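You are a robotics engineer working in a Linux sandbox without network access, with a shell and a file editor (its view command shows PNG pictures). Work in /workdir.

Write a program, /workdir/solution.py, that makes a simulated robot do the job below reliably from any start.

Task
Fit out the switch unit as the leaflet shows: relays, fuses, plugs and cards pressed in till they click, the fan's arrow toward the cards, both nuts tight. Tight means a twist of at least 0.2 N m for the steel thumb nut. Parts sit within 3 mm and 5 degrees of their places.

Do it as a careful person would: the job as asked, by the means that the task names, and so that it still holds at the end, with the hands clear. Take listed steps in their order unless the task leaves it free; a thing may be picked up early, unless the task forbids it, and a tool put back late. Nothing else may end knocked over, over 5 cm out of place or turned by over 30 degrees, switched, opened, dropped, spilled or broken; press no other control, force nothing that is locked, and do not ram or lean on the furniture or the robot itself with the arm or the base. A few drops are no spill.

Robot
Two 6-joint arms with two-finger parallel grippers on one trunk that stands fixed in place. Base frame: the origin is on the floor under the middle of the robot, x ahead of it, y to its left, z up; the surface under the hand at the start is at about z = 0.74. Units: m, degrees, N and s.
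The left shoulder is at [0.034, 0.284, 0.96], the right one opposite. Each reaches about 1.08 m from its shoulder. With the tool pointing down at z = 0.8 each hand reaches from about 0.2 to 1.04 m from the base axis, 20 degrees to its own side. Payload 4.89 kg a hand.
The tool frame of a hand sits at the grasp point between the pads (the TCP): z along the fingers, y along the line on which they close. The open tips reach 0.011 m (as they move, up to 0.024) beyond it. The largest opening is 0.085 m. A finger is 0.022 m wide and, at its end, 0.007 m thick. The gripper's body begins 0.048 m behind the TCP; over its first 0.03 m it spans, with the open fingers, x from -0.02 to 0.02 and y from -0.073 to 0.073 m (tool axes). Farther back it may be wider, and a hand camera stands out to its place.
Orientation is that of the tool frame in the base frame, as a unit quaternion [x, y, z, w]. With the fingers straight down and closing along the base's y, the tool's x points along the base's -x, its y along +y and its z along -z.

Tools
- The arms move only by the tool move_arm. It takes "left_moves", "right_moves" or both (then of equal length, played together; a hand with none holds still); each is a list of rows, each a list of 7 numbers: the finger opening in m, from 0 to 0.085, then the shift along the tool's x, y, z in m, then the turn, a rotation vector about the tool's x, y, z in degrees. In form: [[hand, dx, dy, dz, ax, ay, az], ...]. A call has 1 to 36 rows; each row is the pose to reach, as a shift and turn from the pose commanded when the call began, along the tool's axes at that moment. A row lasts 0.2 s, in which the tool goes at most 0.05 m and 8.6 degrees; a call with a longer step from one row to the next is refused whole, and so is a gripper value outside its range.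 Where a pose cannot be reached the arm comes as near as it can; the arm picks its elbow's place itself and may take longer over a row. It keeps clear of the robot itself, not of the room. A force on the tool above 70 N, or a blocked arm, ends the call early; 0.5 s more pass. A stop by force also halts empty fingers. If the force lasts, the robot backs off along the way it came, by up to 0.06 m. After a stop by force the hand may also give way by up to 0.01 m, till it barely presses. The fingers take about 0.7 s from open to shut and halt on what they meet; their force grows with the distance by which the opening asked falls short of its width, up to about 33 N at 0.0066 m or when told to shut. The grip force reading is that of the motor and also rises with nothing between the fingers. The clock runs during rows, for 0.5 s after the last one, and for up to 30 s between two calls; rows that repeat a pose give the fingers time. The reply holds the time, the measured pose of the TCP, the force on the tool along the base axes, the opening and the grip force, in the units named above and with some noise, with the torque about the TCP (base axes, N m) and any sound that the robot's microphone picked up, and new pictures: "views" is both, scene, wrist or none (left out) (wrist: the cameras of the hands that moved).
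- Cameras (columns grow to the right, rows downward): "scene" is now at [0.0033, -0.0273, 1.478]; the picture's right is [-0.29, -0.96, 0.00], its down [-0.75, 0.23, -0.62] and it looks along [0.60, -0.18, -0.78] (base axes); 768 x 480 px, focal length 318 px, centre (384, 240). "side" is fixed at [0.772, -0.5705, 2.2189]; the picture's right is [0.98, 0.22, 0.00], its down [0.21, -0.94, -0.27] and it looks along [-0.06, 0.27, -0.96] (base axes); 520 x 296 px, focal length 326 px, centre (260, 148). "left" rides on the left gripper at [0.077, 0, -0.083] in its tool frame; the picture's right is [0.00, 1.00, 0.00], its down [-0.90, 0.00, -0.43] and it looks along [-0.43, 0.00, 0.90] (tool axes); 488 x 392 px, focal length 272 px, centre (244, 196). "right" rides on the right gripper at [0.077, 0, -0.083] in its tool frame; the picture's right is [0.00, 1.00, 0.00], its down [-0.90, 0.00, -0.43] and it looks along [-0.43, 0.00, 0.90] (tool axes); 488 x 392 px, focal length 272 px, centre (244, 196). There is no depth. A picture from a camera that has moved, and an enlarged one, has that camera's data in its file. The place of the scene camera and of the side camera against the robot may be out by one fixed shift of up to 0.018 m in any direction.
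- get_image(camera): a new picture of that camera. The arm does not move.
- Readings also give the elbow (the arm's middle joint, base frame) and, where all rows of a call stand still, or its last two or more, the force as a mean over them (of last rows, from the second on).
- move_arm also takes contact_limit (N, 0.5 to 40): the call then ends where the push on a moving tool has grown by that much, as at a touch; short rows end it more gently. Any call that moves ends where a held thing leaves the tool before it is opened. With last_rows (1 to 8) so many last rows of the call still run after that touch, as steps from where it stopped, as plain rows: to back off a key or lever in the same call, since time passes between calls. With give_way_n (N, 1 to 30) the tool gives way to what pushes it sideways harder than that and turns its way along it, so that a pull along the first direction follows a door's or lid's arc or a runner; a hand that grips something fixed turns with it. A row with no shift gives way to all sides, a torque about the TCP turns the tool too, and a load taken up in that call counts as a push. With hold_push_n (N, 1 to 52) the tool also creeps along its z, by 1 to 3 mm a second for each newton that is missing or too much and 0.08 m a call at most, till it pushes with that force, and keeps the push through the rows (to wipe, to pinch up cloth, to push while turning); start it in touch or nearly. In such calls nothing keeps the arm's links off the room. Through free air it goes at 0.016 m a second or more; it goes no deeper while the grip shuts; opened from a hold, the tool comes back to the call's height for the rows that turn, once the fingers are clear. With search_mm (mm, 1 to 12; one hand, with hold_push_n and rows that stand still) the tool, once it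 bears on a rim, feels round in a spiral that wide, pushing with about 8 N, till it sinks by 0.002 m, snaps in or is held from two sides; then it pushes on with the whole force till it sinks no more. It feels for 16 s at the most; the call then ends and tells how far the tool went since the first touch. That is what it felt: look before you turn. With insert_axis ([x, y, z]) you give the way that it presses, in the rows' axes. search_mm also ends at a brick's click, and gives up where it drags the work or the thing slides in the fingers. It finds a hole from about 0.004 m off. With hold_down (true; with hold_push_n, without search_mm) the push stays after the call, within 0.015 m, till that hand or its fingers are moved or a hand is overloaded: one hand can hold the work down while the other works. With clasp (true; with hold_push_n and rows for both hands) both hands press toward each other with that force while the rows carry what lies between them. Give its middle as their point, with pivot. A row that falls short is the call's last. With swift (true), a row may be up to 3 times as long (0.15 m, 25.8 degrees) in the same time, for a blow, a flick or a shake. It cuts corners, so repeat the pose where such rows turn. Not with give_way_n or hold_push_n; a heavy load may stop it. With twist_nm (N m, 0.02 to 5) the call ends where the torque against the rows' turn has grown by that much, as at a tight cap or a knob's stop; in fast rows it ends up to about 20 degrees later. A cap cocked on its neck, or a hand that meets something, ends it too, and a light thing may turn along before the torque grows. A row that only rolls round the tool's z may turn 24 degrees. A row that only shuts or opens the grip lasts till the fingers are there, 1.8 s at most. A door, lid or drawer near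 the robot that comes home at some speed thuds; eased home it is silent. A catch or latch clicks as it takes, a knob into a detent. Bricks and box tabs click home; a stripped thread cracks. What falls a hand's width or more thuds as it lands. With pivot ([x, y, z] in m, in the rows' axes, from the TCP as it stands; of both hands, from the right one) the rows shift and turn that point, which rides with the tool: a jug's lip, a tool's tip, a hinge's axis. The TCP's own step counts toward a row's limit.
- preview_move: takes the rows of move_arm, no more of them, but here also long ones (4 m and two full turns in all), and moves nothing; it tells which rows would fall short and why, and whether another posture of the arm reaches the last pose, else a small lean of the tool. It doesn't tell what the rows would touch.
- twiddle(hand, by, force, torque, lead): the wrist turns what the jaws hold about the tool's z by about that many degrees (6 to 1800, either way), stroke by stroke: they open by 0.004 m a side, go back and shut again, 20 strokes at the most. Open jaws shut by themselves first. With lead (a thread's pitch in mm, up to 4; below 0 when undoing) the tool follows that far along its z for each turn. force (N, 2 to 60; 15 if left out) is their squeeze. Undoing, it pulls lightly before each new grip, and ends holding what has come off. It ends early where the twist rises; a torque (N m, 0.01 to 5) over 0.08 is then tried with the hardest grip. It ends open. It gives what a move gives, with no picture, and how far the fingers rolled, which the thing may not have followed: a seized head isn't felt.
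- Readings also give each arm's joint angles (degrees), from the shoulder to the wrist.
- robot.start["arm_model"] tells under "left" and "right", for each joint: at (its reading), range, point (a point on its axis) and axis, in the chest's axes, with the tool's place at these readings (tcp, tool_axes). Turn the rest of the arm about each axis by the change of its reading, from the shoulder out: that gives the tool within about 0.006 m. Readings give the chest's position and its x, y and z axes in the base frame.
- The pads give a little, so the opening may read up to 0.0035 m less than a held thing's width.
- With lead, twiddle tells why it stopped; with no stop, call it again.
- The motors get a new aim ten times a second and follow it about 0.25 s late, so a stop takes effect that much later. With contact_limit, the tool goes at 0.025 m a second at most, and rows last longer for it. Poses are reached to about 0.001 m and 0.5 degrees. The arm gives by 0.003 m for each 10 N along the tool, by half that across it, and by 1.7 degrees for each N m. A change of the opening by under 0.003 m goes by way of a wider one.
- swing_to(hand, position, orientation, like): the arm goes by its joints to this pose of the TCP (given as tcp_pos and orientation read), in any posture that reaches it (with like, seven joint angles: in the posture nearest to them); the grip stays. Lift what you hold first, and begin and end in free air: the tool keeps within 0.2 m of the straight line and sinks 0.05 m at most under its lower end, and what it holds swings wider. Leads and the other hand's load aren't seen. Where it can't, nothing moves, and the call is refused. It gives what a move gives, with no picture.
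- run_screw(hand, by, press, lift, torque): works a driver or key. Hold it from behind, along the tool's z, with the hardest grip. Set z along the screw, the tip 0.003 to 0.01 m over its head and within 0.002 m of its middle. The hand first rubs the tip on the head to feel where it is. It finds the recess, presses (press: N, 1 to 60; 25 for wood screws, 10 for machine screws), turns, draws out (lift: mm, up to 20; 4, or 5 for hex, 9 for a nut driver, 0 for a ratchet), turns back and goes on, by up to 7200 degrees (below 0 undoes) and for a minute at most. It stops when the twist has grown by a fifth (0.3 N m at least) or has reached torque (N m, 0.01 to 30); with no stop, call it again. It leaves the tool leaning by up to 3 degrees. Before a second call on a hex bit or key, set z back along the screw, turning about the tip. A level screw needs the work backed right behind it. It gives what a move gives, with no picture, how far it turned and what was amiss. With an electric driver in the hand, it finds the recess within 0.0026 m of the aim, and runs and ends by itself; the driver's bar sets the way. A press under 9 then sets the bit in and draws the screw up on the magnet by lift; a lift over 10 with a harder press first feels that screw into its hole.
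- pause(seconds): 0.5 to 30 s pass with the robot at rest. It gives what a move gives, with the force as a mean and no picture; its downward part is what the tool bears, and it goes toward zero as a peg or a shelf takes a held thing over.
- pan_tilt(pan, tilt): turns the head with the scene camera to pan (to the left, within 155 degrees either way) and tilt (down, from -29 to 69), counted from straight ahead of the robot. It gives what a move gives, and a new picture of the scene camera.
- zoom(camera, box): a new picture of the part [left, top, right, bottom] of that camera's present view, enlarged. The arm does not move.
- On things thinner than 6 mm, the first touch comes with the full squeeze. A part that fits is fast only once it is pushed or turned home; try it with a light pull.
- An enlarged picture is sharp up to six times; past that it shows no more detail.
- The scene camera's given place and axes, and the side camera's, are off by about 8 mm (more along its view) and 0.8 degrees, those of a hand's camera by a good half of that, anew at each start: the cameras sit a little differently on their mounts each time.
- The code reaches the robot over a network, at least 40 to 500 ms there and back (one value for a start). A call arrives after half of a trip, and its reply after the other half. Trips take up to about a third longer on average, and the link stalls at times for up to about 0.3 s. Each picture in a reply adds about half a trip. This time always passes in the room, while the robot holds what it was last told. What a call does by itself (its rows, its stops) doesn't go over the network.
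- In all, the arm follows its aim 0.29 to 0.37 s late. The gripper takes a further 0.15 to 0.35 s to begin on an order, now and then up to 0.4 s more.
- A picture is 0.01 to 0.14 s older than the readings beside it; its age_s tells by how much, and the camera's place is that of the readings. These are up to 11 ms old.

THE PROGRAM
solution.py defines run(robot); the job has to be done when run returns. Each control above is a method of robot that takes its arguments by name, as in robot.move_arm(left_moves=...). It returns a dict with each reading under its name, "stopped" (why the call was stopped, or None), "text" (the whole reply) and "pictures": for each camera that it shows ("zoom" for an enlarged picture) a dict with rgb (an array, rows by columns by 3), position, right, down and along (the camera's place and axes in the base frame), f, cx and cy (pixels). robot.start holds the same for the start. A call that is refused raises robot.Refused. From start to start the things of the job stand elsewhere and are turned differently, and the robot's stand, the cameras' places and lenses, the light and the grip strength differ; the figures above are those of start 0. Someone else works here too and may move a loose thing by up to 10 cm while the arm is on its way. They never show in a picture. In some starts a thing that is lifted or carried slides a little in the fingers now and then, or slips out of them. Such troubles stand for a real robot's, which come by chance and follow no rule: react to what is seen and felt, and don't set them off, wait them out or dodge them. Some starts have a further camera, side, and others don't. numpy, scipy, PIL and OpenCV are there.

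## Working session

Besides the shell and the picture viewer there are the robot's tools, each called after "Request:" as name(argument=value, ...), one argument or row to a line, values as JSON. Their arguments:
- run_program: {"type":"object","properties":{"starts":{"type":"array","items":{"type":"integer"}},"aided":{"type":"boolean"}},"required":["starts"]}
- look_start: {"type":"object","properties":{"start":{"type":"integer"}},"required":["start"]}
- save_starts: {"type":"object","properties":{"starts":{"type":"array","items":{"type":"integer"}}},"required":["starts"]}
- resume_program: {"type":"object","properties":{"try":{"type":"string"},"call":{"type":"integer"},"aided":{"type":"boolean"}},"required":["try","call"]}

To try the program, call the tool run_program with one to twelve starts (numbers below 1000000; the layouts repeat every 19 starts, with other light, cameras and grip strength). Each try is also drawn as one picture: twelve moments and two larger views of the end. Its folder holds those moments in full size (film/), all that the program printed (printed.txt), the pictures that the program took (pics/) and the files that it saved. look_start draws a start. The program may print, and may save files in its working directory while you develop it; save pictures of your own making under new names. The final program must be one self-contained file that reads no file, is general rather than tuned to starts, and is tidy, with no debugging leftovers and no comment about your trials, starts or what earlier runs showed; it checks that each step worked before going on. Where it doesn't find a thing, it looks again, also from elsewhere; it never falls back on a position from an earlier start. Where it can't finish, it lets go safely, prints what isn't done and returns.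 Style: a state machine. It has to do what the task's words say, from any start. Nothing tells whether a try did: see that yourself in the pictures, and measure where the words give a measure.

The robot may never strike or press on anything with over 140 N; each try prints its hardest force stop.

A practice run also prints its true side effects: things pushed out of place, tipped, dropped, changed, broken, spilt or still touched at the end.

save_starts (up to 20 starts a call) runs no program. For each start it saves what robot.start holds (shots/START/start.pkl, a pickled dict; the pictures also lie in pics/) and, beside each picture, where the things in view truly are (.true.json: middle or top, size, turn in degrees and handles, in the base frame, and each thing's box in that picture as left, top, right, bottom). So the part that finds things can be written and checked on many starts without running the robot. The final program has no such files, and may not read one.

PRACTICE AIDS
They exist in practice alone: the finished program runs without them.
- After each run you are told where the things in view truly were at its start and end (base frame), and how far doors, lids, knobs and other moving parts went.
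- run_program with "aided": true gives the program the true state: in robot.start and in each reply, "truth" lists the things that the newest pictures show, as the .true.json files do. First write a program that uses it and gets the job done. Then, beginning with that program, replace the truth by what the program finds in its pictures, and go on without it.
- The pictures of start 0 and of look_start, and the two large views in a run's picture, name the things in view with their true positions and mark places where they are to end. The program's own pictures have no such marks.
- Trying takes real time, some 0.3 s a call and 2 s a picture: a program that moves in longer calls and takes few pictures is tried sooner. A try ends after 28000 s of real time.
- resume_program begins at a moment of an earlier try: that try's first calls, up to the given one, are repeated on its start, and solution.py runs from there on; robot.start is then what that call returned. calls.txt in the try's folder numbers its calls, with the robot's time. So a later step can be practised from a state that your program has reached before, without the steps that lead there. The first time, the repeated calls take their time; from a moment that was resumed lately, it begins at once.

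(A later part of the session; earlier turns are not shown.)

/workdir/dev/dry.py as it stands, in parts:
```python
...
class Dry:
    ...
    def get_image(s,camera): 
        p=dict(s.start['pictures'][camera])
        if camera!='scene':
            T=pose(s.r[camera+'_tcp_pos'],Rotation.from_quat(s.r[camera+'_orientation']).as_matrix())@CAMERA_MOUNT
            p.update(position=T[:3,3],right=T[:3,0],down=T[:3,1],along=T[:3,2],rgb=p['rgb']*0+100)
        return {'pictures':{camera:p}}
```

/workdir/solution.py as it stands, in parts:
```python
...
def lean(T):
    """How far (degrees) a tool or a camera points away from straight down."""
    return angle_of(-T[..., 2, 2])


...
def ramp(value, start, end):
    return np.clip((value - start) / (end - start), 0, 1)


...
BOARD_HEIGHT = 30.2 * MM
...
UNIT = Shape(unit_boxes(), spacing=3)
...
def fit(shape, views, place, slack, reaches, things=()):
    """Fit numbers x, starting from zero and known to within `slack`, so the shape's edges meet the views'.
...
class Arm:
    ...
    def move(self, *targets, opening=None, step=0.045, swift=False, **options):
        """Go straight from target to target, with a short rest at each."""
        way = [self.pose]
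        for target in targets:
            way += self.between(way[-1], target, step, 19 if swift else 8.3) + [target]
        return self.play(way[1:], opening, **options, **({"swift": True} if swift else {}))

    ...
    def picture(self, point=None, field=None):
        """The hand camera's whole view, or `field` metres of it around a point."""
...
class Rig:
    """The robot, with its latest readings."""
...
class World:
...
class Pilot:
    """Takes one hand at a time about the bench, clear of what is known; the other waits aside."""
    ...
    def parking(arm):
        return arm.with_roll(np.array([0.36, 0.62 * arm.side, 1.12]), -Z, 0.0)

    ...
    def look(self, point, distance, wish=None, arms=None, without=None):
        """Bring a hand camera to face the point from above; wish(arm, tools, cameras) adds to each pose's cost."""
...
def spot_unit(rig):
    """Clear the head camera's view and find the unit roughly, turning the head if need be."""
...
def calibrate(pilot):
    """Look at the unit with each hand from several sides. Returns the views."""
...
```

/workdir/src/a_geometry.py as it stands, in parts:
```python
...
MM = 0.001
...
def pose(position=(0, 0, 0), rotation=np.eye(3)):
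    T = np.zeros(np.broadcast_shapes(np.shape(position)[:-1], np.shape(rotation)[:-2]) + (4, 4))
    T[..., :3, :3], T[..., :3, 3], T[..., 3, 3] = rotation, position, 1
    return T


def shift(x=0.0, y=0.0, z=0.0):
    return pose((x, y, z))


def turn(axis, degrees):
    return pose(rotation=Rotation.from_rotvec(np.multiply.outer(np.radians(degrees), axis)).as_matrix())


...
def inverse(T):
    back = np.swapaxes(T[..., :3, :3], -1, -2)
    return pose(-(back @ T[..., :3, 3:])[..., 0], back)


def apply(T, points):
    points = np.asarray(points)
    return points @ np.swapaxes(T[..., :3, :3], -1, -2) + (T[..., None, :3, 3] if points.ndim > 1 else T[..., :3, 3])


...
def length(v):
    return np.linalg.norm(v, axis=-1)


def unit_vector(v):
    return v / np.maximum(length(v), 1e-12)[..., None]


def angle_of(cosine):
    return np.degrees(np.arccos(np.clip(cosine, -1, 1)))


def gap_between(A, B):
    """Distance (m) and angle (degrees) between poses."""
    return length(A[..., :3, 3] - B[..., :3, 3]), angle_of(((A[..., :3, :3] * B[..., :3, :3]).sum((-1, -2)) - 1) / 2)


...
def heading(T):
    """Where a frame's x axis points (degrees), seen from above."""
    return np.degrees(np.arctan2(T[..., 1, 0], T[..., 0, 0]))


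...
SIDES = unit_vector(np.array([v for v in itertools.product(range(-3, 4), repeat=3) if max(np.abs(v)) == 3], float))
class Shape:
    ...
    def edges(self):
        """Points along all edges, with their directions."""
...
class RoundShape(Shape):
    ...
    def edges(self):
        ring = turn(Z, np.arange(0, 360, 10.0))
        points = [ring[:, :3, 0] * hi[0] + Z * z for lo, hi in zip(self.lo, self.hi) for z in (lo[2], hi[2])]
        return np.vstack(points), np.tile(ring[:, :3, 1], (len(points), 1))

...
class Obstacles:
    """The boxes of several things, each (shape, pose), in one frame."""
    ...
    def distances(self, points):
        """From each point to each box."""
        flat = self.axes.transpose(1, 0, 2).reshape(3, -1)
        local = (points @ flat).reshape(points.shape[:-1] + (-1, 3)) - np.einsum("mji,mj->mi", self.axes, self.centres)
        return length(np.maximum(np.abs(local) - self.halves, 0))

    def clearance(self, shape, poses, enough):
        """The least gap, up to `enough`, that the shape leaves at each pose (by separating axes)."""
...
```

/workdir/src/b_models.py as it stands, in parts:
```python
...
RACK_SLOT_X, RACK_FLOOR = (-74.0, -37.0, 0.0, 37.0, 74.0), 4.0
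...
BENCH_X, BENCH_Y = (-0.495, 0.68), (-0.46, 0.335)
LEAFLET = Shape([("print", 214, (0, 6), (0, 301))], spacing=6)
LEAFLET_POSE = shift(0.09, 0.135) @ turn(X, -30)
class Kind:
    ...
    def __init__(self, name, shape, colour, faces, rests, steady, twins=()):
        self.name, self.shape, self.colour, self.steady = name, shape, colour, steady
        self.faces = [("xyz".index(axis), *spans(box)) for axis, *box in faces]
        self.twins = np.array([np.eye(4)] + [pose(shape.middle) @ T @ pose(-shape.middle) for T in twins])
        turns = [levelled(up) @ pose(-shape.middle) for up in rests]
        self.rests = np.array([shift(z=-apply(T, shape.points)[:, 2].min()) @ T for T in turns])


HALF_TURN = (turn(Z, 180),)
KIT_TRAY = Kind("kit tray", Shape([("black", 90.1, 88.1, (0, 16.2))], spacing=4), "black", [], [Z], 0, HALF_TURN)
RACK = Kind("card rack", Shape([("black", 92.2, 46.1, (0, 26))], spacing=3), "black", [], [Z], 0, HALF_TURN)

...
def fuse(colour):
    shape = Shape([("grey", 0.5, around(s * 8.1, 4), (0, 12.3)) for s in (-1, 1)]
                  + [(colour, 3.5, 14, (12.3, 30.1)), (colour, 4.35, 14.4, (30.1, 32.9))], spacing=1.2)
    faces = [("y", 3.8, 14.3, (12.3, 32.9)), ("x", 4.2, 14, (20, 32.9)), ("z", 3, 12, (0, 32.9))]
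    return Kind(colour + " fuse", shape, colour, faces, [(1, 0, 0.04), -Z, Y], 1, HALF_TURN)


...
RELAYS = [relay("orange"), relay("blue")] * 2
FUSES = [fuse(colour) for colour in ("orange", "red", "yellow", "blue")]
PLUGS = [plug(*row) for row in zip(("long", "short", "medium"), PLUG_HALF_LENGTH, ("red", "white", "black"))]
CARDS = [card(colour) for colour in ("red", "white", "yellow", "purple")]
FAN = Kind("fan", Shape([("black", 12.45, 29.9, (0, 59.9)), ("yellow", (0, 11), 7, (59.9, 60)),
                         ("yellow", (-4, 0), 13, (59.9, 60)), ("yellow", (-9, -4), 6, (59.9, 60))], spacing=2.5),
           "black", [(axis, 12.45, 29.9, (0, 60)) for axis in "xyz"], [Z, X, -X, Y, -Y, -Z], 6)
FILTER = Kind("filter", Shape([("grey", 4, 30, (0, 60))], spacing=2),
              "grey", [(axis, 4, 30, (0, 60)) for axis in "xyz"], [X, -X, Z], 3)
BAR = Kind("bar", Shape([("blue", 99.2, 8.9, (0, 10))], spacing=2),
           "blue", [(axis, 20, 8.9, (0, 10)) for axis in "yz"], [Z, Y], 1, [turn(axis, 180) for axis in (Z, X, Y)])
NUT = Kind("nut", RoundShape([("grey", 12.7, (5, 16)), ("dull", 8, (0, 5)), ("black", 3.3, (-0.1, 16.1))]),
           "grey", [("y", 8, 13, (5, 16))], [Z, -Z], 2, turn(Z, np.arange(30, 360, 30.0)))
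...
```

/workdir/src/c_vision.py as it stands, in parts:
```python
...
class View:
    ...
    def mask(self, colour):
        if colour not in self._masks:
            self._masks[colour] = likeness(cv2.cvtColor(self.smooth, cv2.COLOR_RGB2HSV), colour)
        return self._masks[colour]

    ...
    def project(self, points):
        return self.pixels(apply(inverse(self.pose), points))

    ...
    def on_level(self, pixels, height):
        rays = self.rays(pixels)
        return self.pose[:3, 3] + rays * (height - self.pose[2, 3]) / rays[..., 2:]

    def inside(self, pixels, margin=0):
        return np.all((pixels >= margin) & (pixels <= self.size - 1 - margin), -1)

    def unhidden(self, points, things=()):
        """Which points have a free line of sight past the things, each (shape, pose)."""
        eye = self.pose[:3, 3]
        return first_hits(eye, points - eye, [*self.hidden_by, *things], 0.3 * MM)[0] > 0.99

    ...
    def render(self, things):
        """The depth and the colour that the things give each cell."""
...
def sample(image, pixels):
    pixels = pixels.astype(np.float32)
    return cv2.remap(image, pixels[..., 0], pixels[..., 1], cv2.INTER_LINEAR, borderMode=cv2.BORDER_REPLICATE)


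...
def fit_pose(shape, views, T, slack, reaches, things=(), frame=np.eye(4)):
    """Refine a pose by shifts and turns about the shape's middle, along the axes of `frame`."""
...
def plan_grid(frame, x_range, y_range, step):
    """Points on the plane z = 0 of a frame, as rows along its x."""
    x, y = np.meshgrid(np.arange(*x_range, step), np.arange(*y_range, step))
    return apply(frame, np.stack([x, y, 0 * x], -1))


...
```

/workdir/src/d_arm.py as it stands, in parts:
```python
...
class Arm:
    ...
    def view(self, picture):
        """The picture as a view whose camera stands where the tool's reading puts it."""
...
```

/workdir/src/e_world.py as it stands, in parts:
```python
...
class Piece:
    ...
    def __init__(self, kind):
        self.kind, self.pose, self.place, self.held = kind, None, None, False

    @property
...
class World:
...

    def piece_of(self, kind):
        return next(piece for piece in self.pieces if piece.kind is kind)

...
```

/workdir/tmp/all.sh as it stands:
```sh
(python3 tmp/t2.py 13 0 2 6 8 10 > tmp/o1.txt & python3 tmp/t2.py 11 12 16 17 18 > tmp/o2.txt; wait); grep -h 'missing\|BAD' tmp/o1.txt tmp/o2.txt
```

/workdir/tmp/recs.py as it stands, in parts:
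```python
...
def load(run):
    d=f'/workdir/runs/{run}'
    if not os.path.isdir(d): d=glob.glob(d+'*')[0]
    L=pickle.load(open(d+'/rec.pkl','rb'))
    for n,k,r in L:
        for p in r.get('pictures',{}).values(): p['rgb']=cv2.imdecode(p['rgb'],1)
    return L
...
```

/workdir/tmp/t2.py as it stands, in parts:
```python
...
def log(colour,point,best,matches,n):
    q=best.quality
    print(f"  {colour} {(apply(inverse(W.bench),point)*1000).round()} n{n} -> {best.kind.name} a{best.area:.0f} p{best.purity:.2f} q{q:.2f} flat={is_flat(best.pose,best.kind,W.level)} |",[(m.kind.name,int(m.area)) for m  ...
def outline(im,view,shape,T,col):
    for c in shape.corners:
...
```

View /workdir/tmp/a.png

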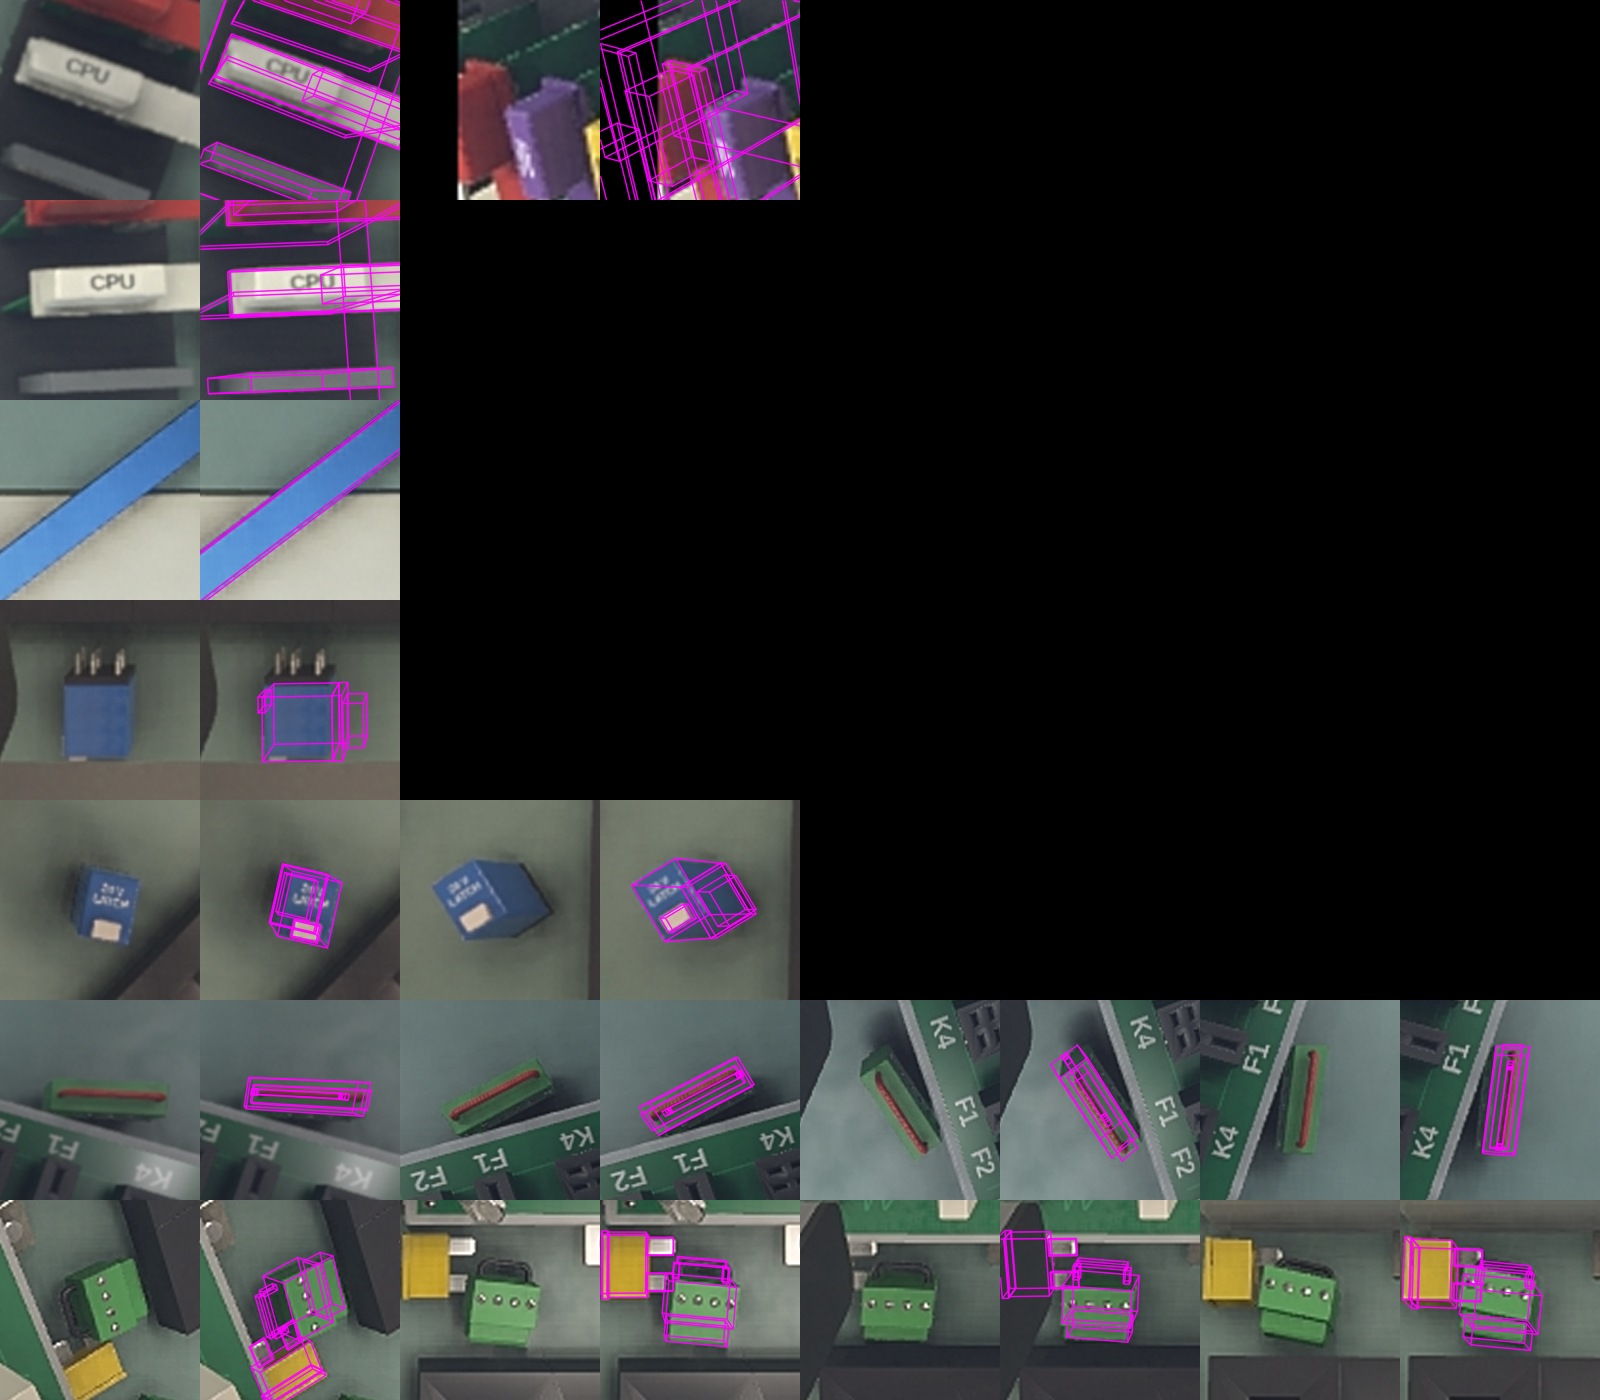

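```bash
cd /workdir; cat > src/h_finder.py <<'E'


# ---------------------------------------------------------------- finding the parts

LOOKALIKES = {"green": ("board",), "black": ("dull", "grey", "white", "board"),
              "grey": ("dull", "black", "white", "board", "green"), "white": ("dull", "grey")}
SEARCH_ORDER = ([CARDS[3]], [CARDS[2]], [CARDS[0]], [RACK, KIT_TRAY, FAN], PLUGS, [BAR, RELAYS[1], FUSES[3]],
                [RELAYS[0], FUSES[0]], [FUSES[1]], [FUSES[2]], [CARDS[1]], [FILTER], [NUT])
HEIGHTS = np.array([0.008, 0.022, 0.038, 0.06, 0.084])
CELL = 0.004
FLAT, FREE = np.array([1, 1, 0, 0, 0, 1]), np.ones(6)
RANDOM = np.random.default_rng(0)
ANY_WAY_UP = pose(rotation=Rotation.random(1200, RANDOM).as_matrix())

# A kind at a pose: the area (mm²) in the pictures that speaks for it, that area's share of all that
# speaks, and the share of its edges that were found.
Match = collections.namedtuple("Match", "kind pose area purity quality", defaults=[None, None, 0.0, 0.0, 0.0])


class Sight:
    """A view beside what the known things should show in it."""

    def __init__(self, view, world, without=None):
        self.view = view
        depths, self.colours = view.render(world.things(without))
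        self.depths = cv2.erode(depths, np.ones((2, 2)))
        self.colours[~world.on_bench(view.on_level(view.coarse, world.level)) & (self.colours == "none")] = "print"
        self._evidence = {}

    def evidence(self, colour):
        """Per pixel, from -1 to 1: against the colour, or for it where nothing known accounts for it."""
        if colour not in self._evidence:
            known = np.isin(self.colours, (colour, "print", "hand", *LOOKALIKES.get(colour, ()))).astype(np.float32)
            known = cv2.resize(cv2.dilate(known, np.ones((3, 3))), tuple(self.view.size.tolist()))
            like = self.view.mask(colour)
            against = (1 - like) * (1 - 0.7 * self.view.mask("vivid") * (1 - known))
            if colour == "grey":
                against *= 1 - self.view.mask("dark")
            self._evidence[colour] = np.minimum(like - against, 1 - known).astype(np.float32)
        return self._evidence[colour]

    def read(self, local, colour):
        """The evidence at rows of points given in the camera's frame; none for hidden ones."""
        pixels = self.view.pixels(local)
        seen = self.view.inside(pixels) & (local[..., 2] < sample(self.depths, (pixels - 1) / STRIDE) + 2 * MM)
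        return sample(self.evidence(colour), pixels) * seen

    def weigh(self, kind, poses):
        """Per pose: the area (mm²) that the evidence is for less that which it is against, and both added."""
        points, normals, colours, shows = kind.shape.skin
        relative = inverse(self.view.pose) @ poses
        eyes = unit_vector(inverse(relative)[:, :3, 3] - kind.shape.middle)
        areas = (eyes @ normals.T).clip(0) * shows[(eyes @ SIDES.T).argmax(1)]
        areas *= np.where(np.isin(colours, (kind.colour, "black", "grey")), 1, 2.5)
        local = apply(relative.astype(np.float32), points.astype(np.float32))
        votes = np.hstack([self.read(local[:, colours == c], c) * areas[:, colours == c] for c in np.unique(colours)])
        return np.array([votes.sum(1), np.abs(votes).sum(1)])


def best_views(views, point, radius, things, count=4):
    """The views that show most of what is within the radius of the point."""
    points = point + radius * SIDES[SIDES[:, 2] > 0.25][::3]
    shares = [(view.inside(view.project(points), 4) & view.unhidden(points, things)).mean() for view in views]
    costs = [length(view.pose[:3, 3] - point) / view.f / (share + 0.01) for view, share in zip(views, shares)]
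    return [views[i] for i in np.argsort(costs) if shares[i] > 0.3][:count]


def spots(world, sights, kinds):
    """Middles of the patches in the kinds' colour that nothing known accounts for, the clearest first."""
    tallest = max(apply(kind.rests, kind.shape.points)[..., 2].max() for kind in kinds)
    grids = np.array([plan_grid(world.bench @ shift(z=height), BENCH_X, BENCH_Y, CELL)
                      for height in HEIGHTS[HEIGHTS < tallest + 0.028]], np.float32)
    net, total = np.zeros((2, *grids.shape[:3]))
    for sight in sights:
        votes = sight.read(apply(inverse(sight.view.pose).astype(np.float32), np.vstack(grids)), kinds[0].colour)
        net, total = net + votes.reshape(net.shape), total + np.abs(votes).reshape(net.shape)
    strength = np.where(net > 0.3 * (total + 0.5), net, 0)
    solid = cv2.morphologyEx(strength.any(0).astype(np.uint8), cv2.MORPH_OPEN, np.ones((2, 2)), anchor=(0, 0))
    _, labels, stats, _ = cv2.connectedComponentsWithStats(solid)
    found = []
    for label in np.flatnonzero(stats[1:, cv2.CC_STAT_AREA] >= 8) + 1:
        weights = strength[:, labels == label].ravel() + 1e-9
        if stats[label, cv2.CC_STAT_AREA] * CELL ** 2 < 12 * max(kind.shape.radius for kind in kinds) ** 2:
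            middle = np.average(grids[:, labels == label].reshape(-1, 3), 0, weights)
            found.append((np.sort(weights)[-60:].sum(), middle))
    return [middle for _, middle in sorted(found, key=lambda pair: -pair[0])]


def climb(kind, sights, poses, spread, freedom, floor):
    """The few best, unlike matches near the poses; `freedom` scales the shifts and turns that are tried."""
    shape = kind.shape

    def weigh(candidates):
        return sum(sight.weigh(kind, candidates) for sight in sights)

    def leaders(candidates, areas, count):
        chosen = []
        for i in np.argsort(-areas)[:20 * count]:
            distance, angle = gap_between(candidates[chosen], (candidates[i] @ kind.twins)[:, None])
            if len(chosen) < count and not np.any((angle < 25) & (distance < shape.radius)):
                chosen.append(i)
        return candidates[chosen]

    areas = weigh(poses)[0]
    for count, scale in zip((24, 16, 10, 6, 4, 3, 3, 3), spread * 0.72 ** np.arange(8)):
        poses = leaders(poses, areas, count)
        steps = RANDOM.normal(size=(len(poses), int(sum(freedom) * max(4, 30 / len(poses))), 6)) * freedom * scale
        steps[:, 0] = 0
        turns = Rotation.from_rotvec(steps[..., 3:].reshape(-1, 3) * 1.2 / shape.radius).as_matrix()
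        middles = apply(poses, shape.middle)[:, None]
        trials = pose(middles + steps[..., :3], turns.reshape(steps.shape[:2] + (3, 3))) @ pose(-middles) @ poses[:, None]
        trials[..., 2, 3] += (floor - apply(trials, shape.points)[..., 2].min(-1)).clip(0)
        areas = weigh(trials.reshape(-1, 4, 4))[0].reshape(steps.shape[:2])
        poses, areas = trials[np.arange(len(poses)), areas.argmax(1)], areas.max(1)
    net, total = weigh(poses)
    swollen = poses @ pose(shape.middle, np.eye(3) * 1.5) @ pose(-shape.middle)
    net -= (weigh(swollen)[0] * 1.5 ** 2 - net).clip(0)
    return [Match(kind, T, area, area / (whole + 30)) for T, area, whole in zip(poses, net, total)]


def lying_matches(kind, sights, point, level):
    """Matches of a kind that rests on the bench and is seen at the point."""
    eye = sights[0].view.pose[:3, 3]
    poses = (turn(Z, np.arange(0, 360, 15.0))[:, None] @ kind.rests).reshape(-1, 4, 4)
    middles = apply(poses, kind.shape.corners[kind.shape.colours[:-1] == kind.colour].mean((0, 1))) + Z * level
    seen = eye + (point - eye) * ((middles[:, 2] - eye[2]) / (point[2] - eye[2]))[:, None]
    poses = np.concatenate([pose((at - middles) * (1, 1, 0) + Z * level) @ poses for at in (seen, point)])
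    return climb(kind, sights, poses, kind.shape.radius / 7, FLAT, level - MM)


def leaning_matches(kind, sights, point, level):
    """Matches of a kind that is at the point, propped up in any way."""
    turns = ANY_WAY_UP[kind.off_rest(ANY_WAY_UP) < 50]
    matches = climb(kind, sights, pose(point) @ turns @ pose(-kind.shape.middle), kind.shape.radius / 7, FREE, level)
    return [match for match in matches if kind.off_rest(match.pose) < 55]


def is_flat(kind, T, level):
    """Does the part rest on the bench in one of its usual ways?"""
    return kind.off_rest(T) < 1 and np.abs(kind.rests[:, 2, 3] + level - T[2, 3]).min() < 0.5 * MM


def sharpen(match, views, world, without=None):
    """The match with its pose refined on the edges."""
    reach = max(3 * MM, match.kind.shape.radius / 12)
    slack = (reach / MM,) * 2 + ((0.01, 0.01, 0.01, 6) if is_flat(match.kind, match.pose, world.level) else (3, 6, 6, 6))
    T, quality = fit_pose(match.kind.shape, views, match.pose, slack, (reach, reach / 2, 1.2 * MM), world.things(without))
    return match._replace(pose=T, quality=quality)


def sharpest(matches, views, world, without=None):
    """Of the matches that explain about as much as the best, the one whose edges fit."""
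    matches = sorted(matches, key=lambda match: -match.area)
    rivals = [sharpen(match, views, world, without) for match in matches[:4] if match.area > max(0.8 * matches[0].area, 0)]
    return max(rivals, key=lambda match: match.area * (match.quality + 0.3), default=Match())


def identify(world, colour, point, views, without=None):
    """The kind and pose that best explain a patch of colour."""
    things = world.things(without)
    kinds = list(dict.fromkeys(p.kind for p in world.pieces if p.kind.colour == colour and p.place is None))
    views = best_views(views, point, 0.7 * min(kind.shape.radius for kind in kinds), things)
    if not views:
        return Match()
    sights = [Sight(view, world, without) for view in views]
    matches = sorted((match for kind in kinds for match in lying_matches(kind, sights, point, world.level)),
                     key=lambda match: -match.area)
    obstacles, flat = Obstacles(things), matches[0]
    ways = unit_vector(np.array([view.pose[:3, 3] - point for view in views]))
    if angle_of((ways @ ways.T).min()) > 15:
        for kind in list(dict.fromkeys(match.kind for match in matches if match.kind.faces))[:2]:
            if obstacles.distances(point).min() < kind.shape.radius + 0.005 or flat.purity < 0.6:
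                for match in leaning_matches(kind, sights, point, world.level):
                    propped = obstacles.clearance(kind.shape, match.pose[None], 0.01)[0] < 3 * MM
                    matches.append(match._replace(area=match.area / (1.1 if propped else 1.6)))
    best = sharpest(matches, views, world, without)
    log(colour, point, best, matches, len(views))
    return best


def merit(match):
    """Above zero for a match that can be believed, about 0.5 for a clear one."""
    return match.purity * match.quality if match.purity > 0.35 and match.quality > 0.28 else 0.0


def locate_rack(world, views):
    """Find the rack under the cards that stand in it."""
    racked = [piece.pose for piece in world.parts if piece.kind in CARDS and piece.loose and piece.pose[2, 2] > 0.99]
    seen = best_views(views, racked[0][:3, 3] + Z * 0.03, 0.09, world.things()) if racked else []
    if not seen:
        return
    starts = np.array([shift(*T[:2, 3], world.level) @ turn(Z, heading(T)) @ shift(-x * MM)
                       for T in racked for x in RACK_SLOT_X])
    misses = length(apply(starts, np.outer(RACK_SLOT_X, X * MM))[:, :, None] - [T[:3, 3] for T in racked]).min(1).max(1)
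    sights = [Sight(view, world) for view in seen]
    match = sharpest(climb(RACK, sights, starts[misses < misses.min() + 0.012], MM, FLAT, world.level), seen, world)
    log('rack', racked[0][:3, 3], match, [], len(seen))
    world.rack.pose = match.pose


def read_rack(world, views):
    """Look for the missing cards and the filter in the rack's free slots."""
    for piece in [piece for piece in world.parts if piece.missing and piece.kind in (*CARDS, FILTER)]:
        others = [other.pose[:3, 3] for other in world.parts if other.pose is not None] + [np.zeros(3)]
        found = [Match()]
        for slot in [world.rack.pose @ shift(x * MM, 0, RACK_FLOOR * MM) for x in RACK_SLOT_X]:
            seen = best_views(views, apply(slot, Z * 0.07), 0.03, world.things())
            if seen and length(others - slot[:3, 3]).min() > 0.015:
                matches = [Match(FILTER, slot, 1.0, 0.5)] if piece.kind is FILTER else climb(
                    piece.kind, [Sight(view, world) for view in seen], slot @ RACK.twins, 2 * MM, FLAT, world.level)
                found.append(sharpest(matches, seen, world))
                log('slot', slot[:3, 3], found[-1], [], len(seen))
        best = max(found, key=merit)
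        piece.pose, piece.merit = best.pose, merit(best)


def discover(world, views):
    """Account for the patches of colour in the views with missing pieces; a clearer match ousts a doubtful one."""
    for kinds in SEARCH_ORDER:
        if RACK in kinds and world.rack.missing:
            locate_rack(world, views)
        if RACK in kinds and not world.rack.missing:
            read_rack(world, views)
        wanted, tried = [piece for piece in world.pieces if piece.missing and piece.kind in kinds], [np.zeros(3)]
        while any(piece.missing or piece.merit < 0.3 for piece in wanted) and len(tried) < 10:
            fresh = [point for point in spots(world, [Sight(view, world) for view in views], [p.kind for p in wanted])
                     if length(tried - point).min() > 0.008]
            if not fresh:
                break
            tried.append(fresh[0])
            match = identify(world, kinds[0].colour, fresh[0], views)
            for piece in sorted((p for p in wanted if p.kind is match.kind), key=lambda p: p.loose * p.merit)[:1]:
                if merit(match) > piece.loose * piece.merit:
                    piece.pose, piece.merit = match.pose, merit(match)
E
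python3 - <<'E'
p='src/b_models.py'; s=open(p).read()
s=s.replace('''[:, 2].min()) @ T for T in turns])
''','''[:, 2].min()) @ T for T in turns])

    def off_rest(self, T):
        """The angle (degrees) by which the part at a pose is tipped from the nearest of its rests."""
        return angle_of((T[..., 2, :3] @ (self.rests[:, None] @ self.twins)[..., 2, :3].reshape(-1, 3).T).max(-1))
''')
s=s.replace('[(1, 0, 0.04), -Z, Y], 1, HALF_TURN)','[(1, 0, 0.04), -Z, Y, Z], 1, HALF_TURN)')
open(p,'w').write(s)
p='src/e_world.py'; s=open(p).read()
s=s.replace('''        self.kind, self.pose, self.place, self.held = kind, None, None, False
''','''        self.kind, self.pose, self.merit, self.place, self.held = kind, None, 0.0, None, False
''')
s=s.replace('''    def piece_of(self''','''    def on_bench(self, points):
        """Which points are over the bench and not under the leaflet."""
        x, y, _ = np.moveaxis(apply(inverse(self.bench), points), -1, 0)
        under = (np.abs(x - LEAFLET_POSE[0, 3]) < LEAFLET.hi[0, 0] + 0.004) & (y > LEAFLET_POSE[1, 3])
        return (x > BENCH_X[0]) & (x < BENCH_X[1]) & (y > BENCH_Y[0]) & (y < BENCH_Y[1]) & ~under

    def piece_of(self''')
open(p,'w').write(s)
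p='tmp/t2.py'; s=open(p).read()
s=s.replace("    q=best.quality\n","    q=best.quality\n    if best.kind is None: return print('  ',colour,'none')\n").replace("is_flat(best.pose,best.kind,W.level)","is_flat(best.kind,best.pose,W.level)").replace("for m in matches]","for m in matches[:4]]")
open(p,'w').write(s)
E
sh tmp/all.sh
```

```text
13 missing [] 17.359686136245728
  BAD blue retaining bar bar [-3.4 12.9  0.4] 0 0 -76 104.0
0 missing [] 17.432220220565796
  BAD blue retaining bar bar [21.9 15.9  0.6] 0 0 37 36.0
  BAD blue blade fuse blue fuse [ -1.2 -10.7  -3.6] 88 69 -99 -84.0
2 missing [] 19.95349955558777
  BAD blue blade fuse blue fuse [-0.4  1.1 -5.7] 0 0 83 -95.0
6 missing ['long plug', 'nut'] 20.118102312088013
  BAD blue retaining bar bar [ 2.2 39.2  0.7] 0 0 -93 -93.0
  BAD red blade fuse red fuse [ 0.9  1.7 -4.5] 88 106 -21 -24.0
  BAD long link plug medium plug [-48.3 -36.9   1. ] 0 0 176 140.0
  BAD white plug-in card white card [-1.5 -0.5  1.1] 0 1 92 -88.0
8 missing ['medium plug'] 18.999021768569946
  BAD yellow blade fuse yellow fuse [ 8.7 -8.4  0.2] 88 88 -44 -45.0
  BAD medium link plug orange relay [  45.2 -121.5    5.7] 0 0 153 -95.0
10 missing ['long plug'] 15.502830505371094
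  BAD blue retaining bar bar [-19.3   0.    0.2] 0 0 0 179.0
  BAD long link plug orange relay [ 94.2 -30.9   5.6] 0 0 -157 56.0
11 missing ['long plug'] 20.49264121055603
  BAD long link plug orange relay [-29.2  84.5   5. ] 0 0 -142 52.0
12 missing [] 20.417438745498657
  BAD yellow blade fuse yellow fuse [ 7.5 -7.6 -3.7] 88 70 -63 -81.0
  BAD long link plug long plug [-1.9 -0.2  1. ] 9 0 13 -167.0
  BAD short link plug short plug [-1.1  0.3  1.8] 8 0 169 168.0
  BAD white plug-in card white card [-0.2 -1.3 -0.1] 0 1 94 -86.0
16 missing [] 18.450031757354736
17 missing [] 17.745529890060425
  BAD blue retaining bar bar [-0.  13.5 -0.4] 0 0 -91 -91.0
18 missing [] 18.932824850082397
  BAD medium link plug medium plug [ 1.   0.6 -2.6] 90 90 -166 172.0
```

```bash
cd /workdir; python3 - <<'E'
p='src/h_finder.py'; s=open(p).read()
s=s.replace('''        areas *= np.where(np.isin(colours, (kind.colour, "black", "grey")), 1, 2.5)
''','')
s=s.replace('''        votes = np.hstack([self.read(local[:, colours == c], c) * areas[:, colours == c] for c in np.unique(colours)])
''','''        votes = []
        for colour in np.unique(colours):
            vote = self.read(local[:, colours == colour], colour) * areas[:, colours == colour]
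            votes.append(vote if colour in (kind.colour, "black") else vote + 1.5 * vote.clip(0))
        votes = np.hstack(votes)
''')
s=s.replace('''        steps = RANDOM.normal(size=(len(poses), int(sum(freedom) * max(4, 30 / len(poses))), 6)) * freedom * scale
        steps[:, 0] = 0
''','''        size = len(poses), int(sum(freedom) * max(4, 30 / len(poses))), 2, 3
        steps = RANDOM.normal(size=size) * (RANDOM.random(size) < 0.5) * scale * (np.arange(size[1]) > 0)[:, None, None]
        steps = (steps @ poses[:, None, :3, :3].swapaxes(-1, -2)).reshape(*size[:2], 6) * freedom
''')
s=s.replace("kind.shape.radius / 7","kind.shape.radius / 5")
open(p,'w').write(s)
E
cat > src/i_scout.py <<'E'


# ---------------------------------------------------------------- looking at the bench

class Scout:
    """Looks over the bench with the hand cameras and keeps the world up to date."""

    def __init__(self, pilot):
        self.pilot, self.world = pilot, pilot.world

    def sweep(self, distance, views=(), near=None, radius=np.inf):
        """Yield views till they and the given ones show each bit of the bench, within a radius of a point, twice."""
        world = self.world
        cells = plan_grid(world.bench @ shift(z=0.012), (BENCH_X[0], 0.62), BENCH_Y, 0.03).reshape(-1, 3)
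        cells = cells[world.on_bench(cells)]
        if near is not None:
            cells = cells[length(cells - near) < radius]
        cells[Obstacles([(UNIT, world.unit)]).distances(cells).min(1) == 0, 2] += BOARD_HEIGHT
        need = np.where(apply(inverse(world.bench), cells)[:, 0] < 0.5, 2.0, 1.0)
        close = length(cells[:, None] - cells) < 0.4 * distance

        def covered(view):
            return (view.inside(view.project(cells), 15) & view.unhidden(cells, world.things())
                    & (length(cells - view.pose[:3, 3]) < 1.55 * distance))

        def loss(arm, tools, cameras):
            local = apply(inverse(cameras), cells[need > 0])
            across, down = np.moveaxis(local[..., :2] / local[..., 2:], -1, 0)
            seen = (np.abs(across) < 0.8) & (down > -0.65) & (down < 0.15) & (length(local) < 1.55 * distance)
            gain = seen @ need[need > 0]
            return -6 * gain / max(gain.max(), 1)

        need = (need - sum(covered(view) for view in views)).clip(0)
        while (close @ need).max() > 0.25 * close.sum(1).max():
            wanted = close @ need
            here = self.pilot.active.pose[:3, 3] if self.pilot.active else cells.mean(0)
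            target = np.argmax((wanted > 0.25 * close.sum(1).max()) * (wanted / wanted.max() - 3 * length(cells - here) + 9))
            try:
                view = self.pilot.look(cells[target], distance, loss).picture()
            except Setback:
                need[close[target]] = 0
                continue
            need = (need - np.maximum(covered(view), 0.5 * close[target])).clip(0)
            yield view

    def close_up(self, piece, wish=None, unlike=()):
        """An enlarged, slanting view of a piece, from another side than the views that it is to be unlike."""
        point, radius = apply(piece.pose, piece.kind.shape.middle), piece.kind.shape.radius
        ways = [unit_vector(view.pose[:3, 3] - point) for view in unlike]

        def cost(arm, tools, cameras):
            apart = sum(ramp(angle_of(-cameras[:, :3, 2] @ way), 40, 15) for way in ways)
            return 8 * apart + 2 * ramp(lean(cameras), 22, 0) + (wish(arm, tools, cameras) if wish else 0)

        return self.pilot.look(point, 0.14 + radius, cost, without=piece).picture(point, 2.4 * radius + 0.03)
E
cat > dev/s2.py <<'E'
def log(colour,point,best,matches,n): pass
def main(robot):
    rig=Rig(robot); world=World(spot_unit(rig)); pilot=Pilot(rig,world); scout=Scout(pilot)
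    views=calibrate(pilot)
    print('unit',world.unit[:3,3].round(4),'t',rig.reading['time_s'])
    views+=list(scout.sweep(0.28,views))
    print(len(views),'t',rig.reading['time_s'])
    discover(world,views)
    print('missing',[p.kind.name for p in world.pieces if p.missing],'t',rig.reading['time_s'])
    C=dict(unit=world.unit,cal={a.name:(a.camera_error,a.gains) for a in rig.arms},found=[(p.kind.name,p.pose) for p in world.pieces],shots={})
    todo=[p for p in world.parts if p.loose]
    while todo:
        here=pilot.active.pose[:3,3]; s=pilot.active.side
        todo.sort(key=lambda p:length(p.pose[:3,3]-here)+(0.3 if (p.pose[1,3]-world.unit[1,3])*s<0 else 0)); p=todo.pop(0)
        try:
            v=scout.close_up(p); i=robot.n; scout.close_up(p,unlike=[v]); C['shots'][world.pieces.index(p)]=(i,robot.n)
        except Setback as e: print(p.kind.name,e)
    print('t',rig.reading['time_s'])
    _pk.dump(C,open('cal.pkl','wb'))
E
cat src/[a-z]_*.py dev/rec.py dev/s2.py > solution.py
cat > tmp/t5.py <<'E'
exec(open('/workdir/dev/dry.py').read())
for s in (2,13):
    C=pickle.load(open(f'/workdir/runs/011_start{s}/cal.pkl','rb')); R=Dry(s); rig=Rig(R); W=World(C['unit']); P=Pilot(rig,W)
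    for a in rig.arms: a.move(Pilot.parking(a),swift=True)
    t=time.time(); V=list(Scout(P).sweep(0.28)); print(len(V),R.t,time.time()-t,[l[0][0] for l in R.log])
    for p,(n,T) in zip(W.pieces,pickle.load(open(f'/workdir/tmp/found{s}.pkl','rb'))): p.pose=T
    R.zoom=lambda camera,box:{'pictures':{'zoom':R.get_image(camera)['pictures'][camera]}}
    for p in W.parts[:3]:
        v=Scout(P).close_up(p); v2=Scout(P).close_up(p,unlike=[v]); print(lean(v.pose),lean(v2.pose),angle_of(v.pose[:3,2]@v2.pose[:3,2]),R.t)
E
python3 tmp/t5.py; sh tmp/all.sh
```

```text
20 51.800000000000004 1.0280516147613525 ['l', 'r', 'r', 'r', 'r', 'r', 'r', 'r', 'r', 'r', 'r', 'r', 'r', 'r', 'r', 'r', 'r', 'r', 'r', 'r', 'l', 'l', 'l']
21.897938357470814 21.397266014026034 41.2335345016291 56.800000000000004
21.8979383574708 21.897938357470778 40.74062191085692 60.6
21.897938357470814 21.897938357470764 40.74062191085692 64.80000000000001
19 50.599999999999994 0.9410350322723389 ['l', 'r', 'r', 'r', 'r', 'r', 'r', 'r', 'r', 'r', 'r', 'r', 'r', 'r', 'r', 'r', 'r', 'r', 'r', 'l', 'l', 'l']
21.897938357470814 21.397266014026034 43.111663182008584 54.79999999999999
14.989942785752474 28.8632125305863 39.76064342274719 58.59999999999999
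21.89793835747083 21.897938357470778 40.74062191085694 62.999999999999986
13 missing [] 17.462961196899414
0 missing [] 18.444002151489258
  BAD blue retaining bar bar [35.9 26.4  0.6] 0 0 37 36.0
  BAD blue blade fuse blue fuse [ 1.1  2.  -3.6] 88 69 77 -84.0
2 missing [] 18.900916576385498
  BAD blue blade fuse blue fuse [-0.4  1.1 -5.7] 0 0 83 -95.0
6 missing ['nut', 'nut'] 19.008338928222656
  BAD red blade fuse red fuse [ 0.9  1.7 -4.5] 88 106 -21 -24.0
  BAD white plug-in card white card [-1.5 -0.5  1.1] 0 1 92 -88.0
8 missing ['medium plug'] 18.330365896224976
  BAD medium link plug orange relay [  45.2 -121.5    5.7] 0 0 153 -95.0
10 missing [] 18.192754983901978
11 missing [] 20.694289684295654
  BAD red blade fuse red fuse [ 0.7  1.3 -3.6] 88 88 112 -149.0
12 missing [] 23.765851497650146
  BAD yellow blade fuse yellow fuse [ 1.3  2.9 -3.7] 88 70 123 -81.0
  BAD long link plug long plug [-2.1  0.4  0.9] 10 0 13 -167.0
  BAD white plug-in card white card [-0.2 -1.3 -0.1] 0 1 94 -86.0
16 missing [] 16.52489686012268
  BAD short link plug short plug [ 0.1 -0.4  0.5] 0 0 17 21.0
17 missing [] 16.9524085521698
18 missing [] 17.834773302078247
  BAD medium link plug medium plug [ 1.   0.6 -2.6] 90 90 -167 172.0
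```

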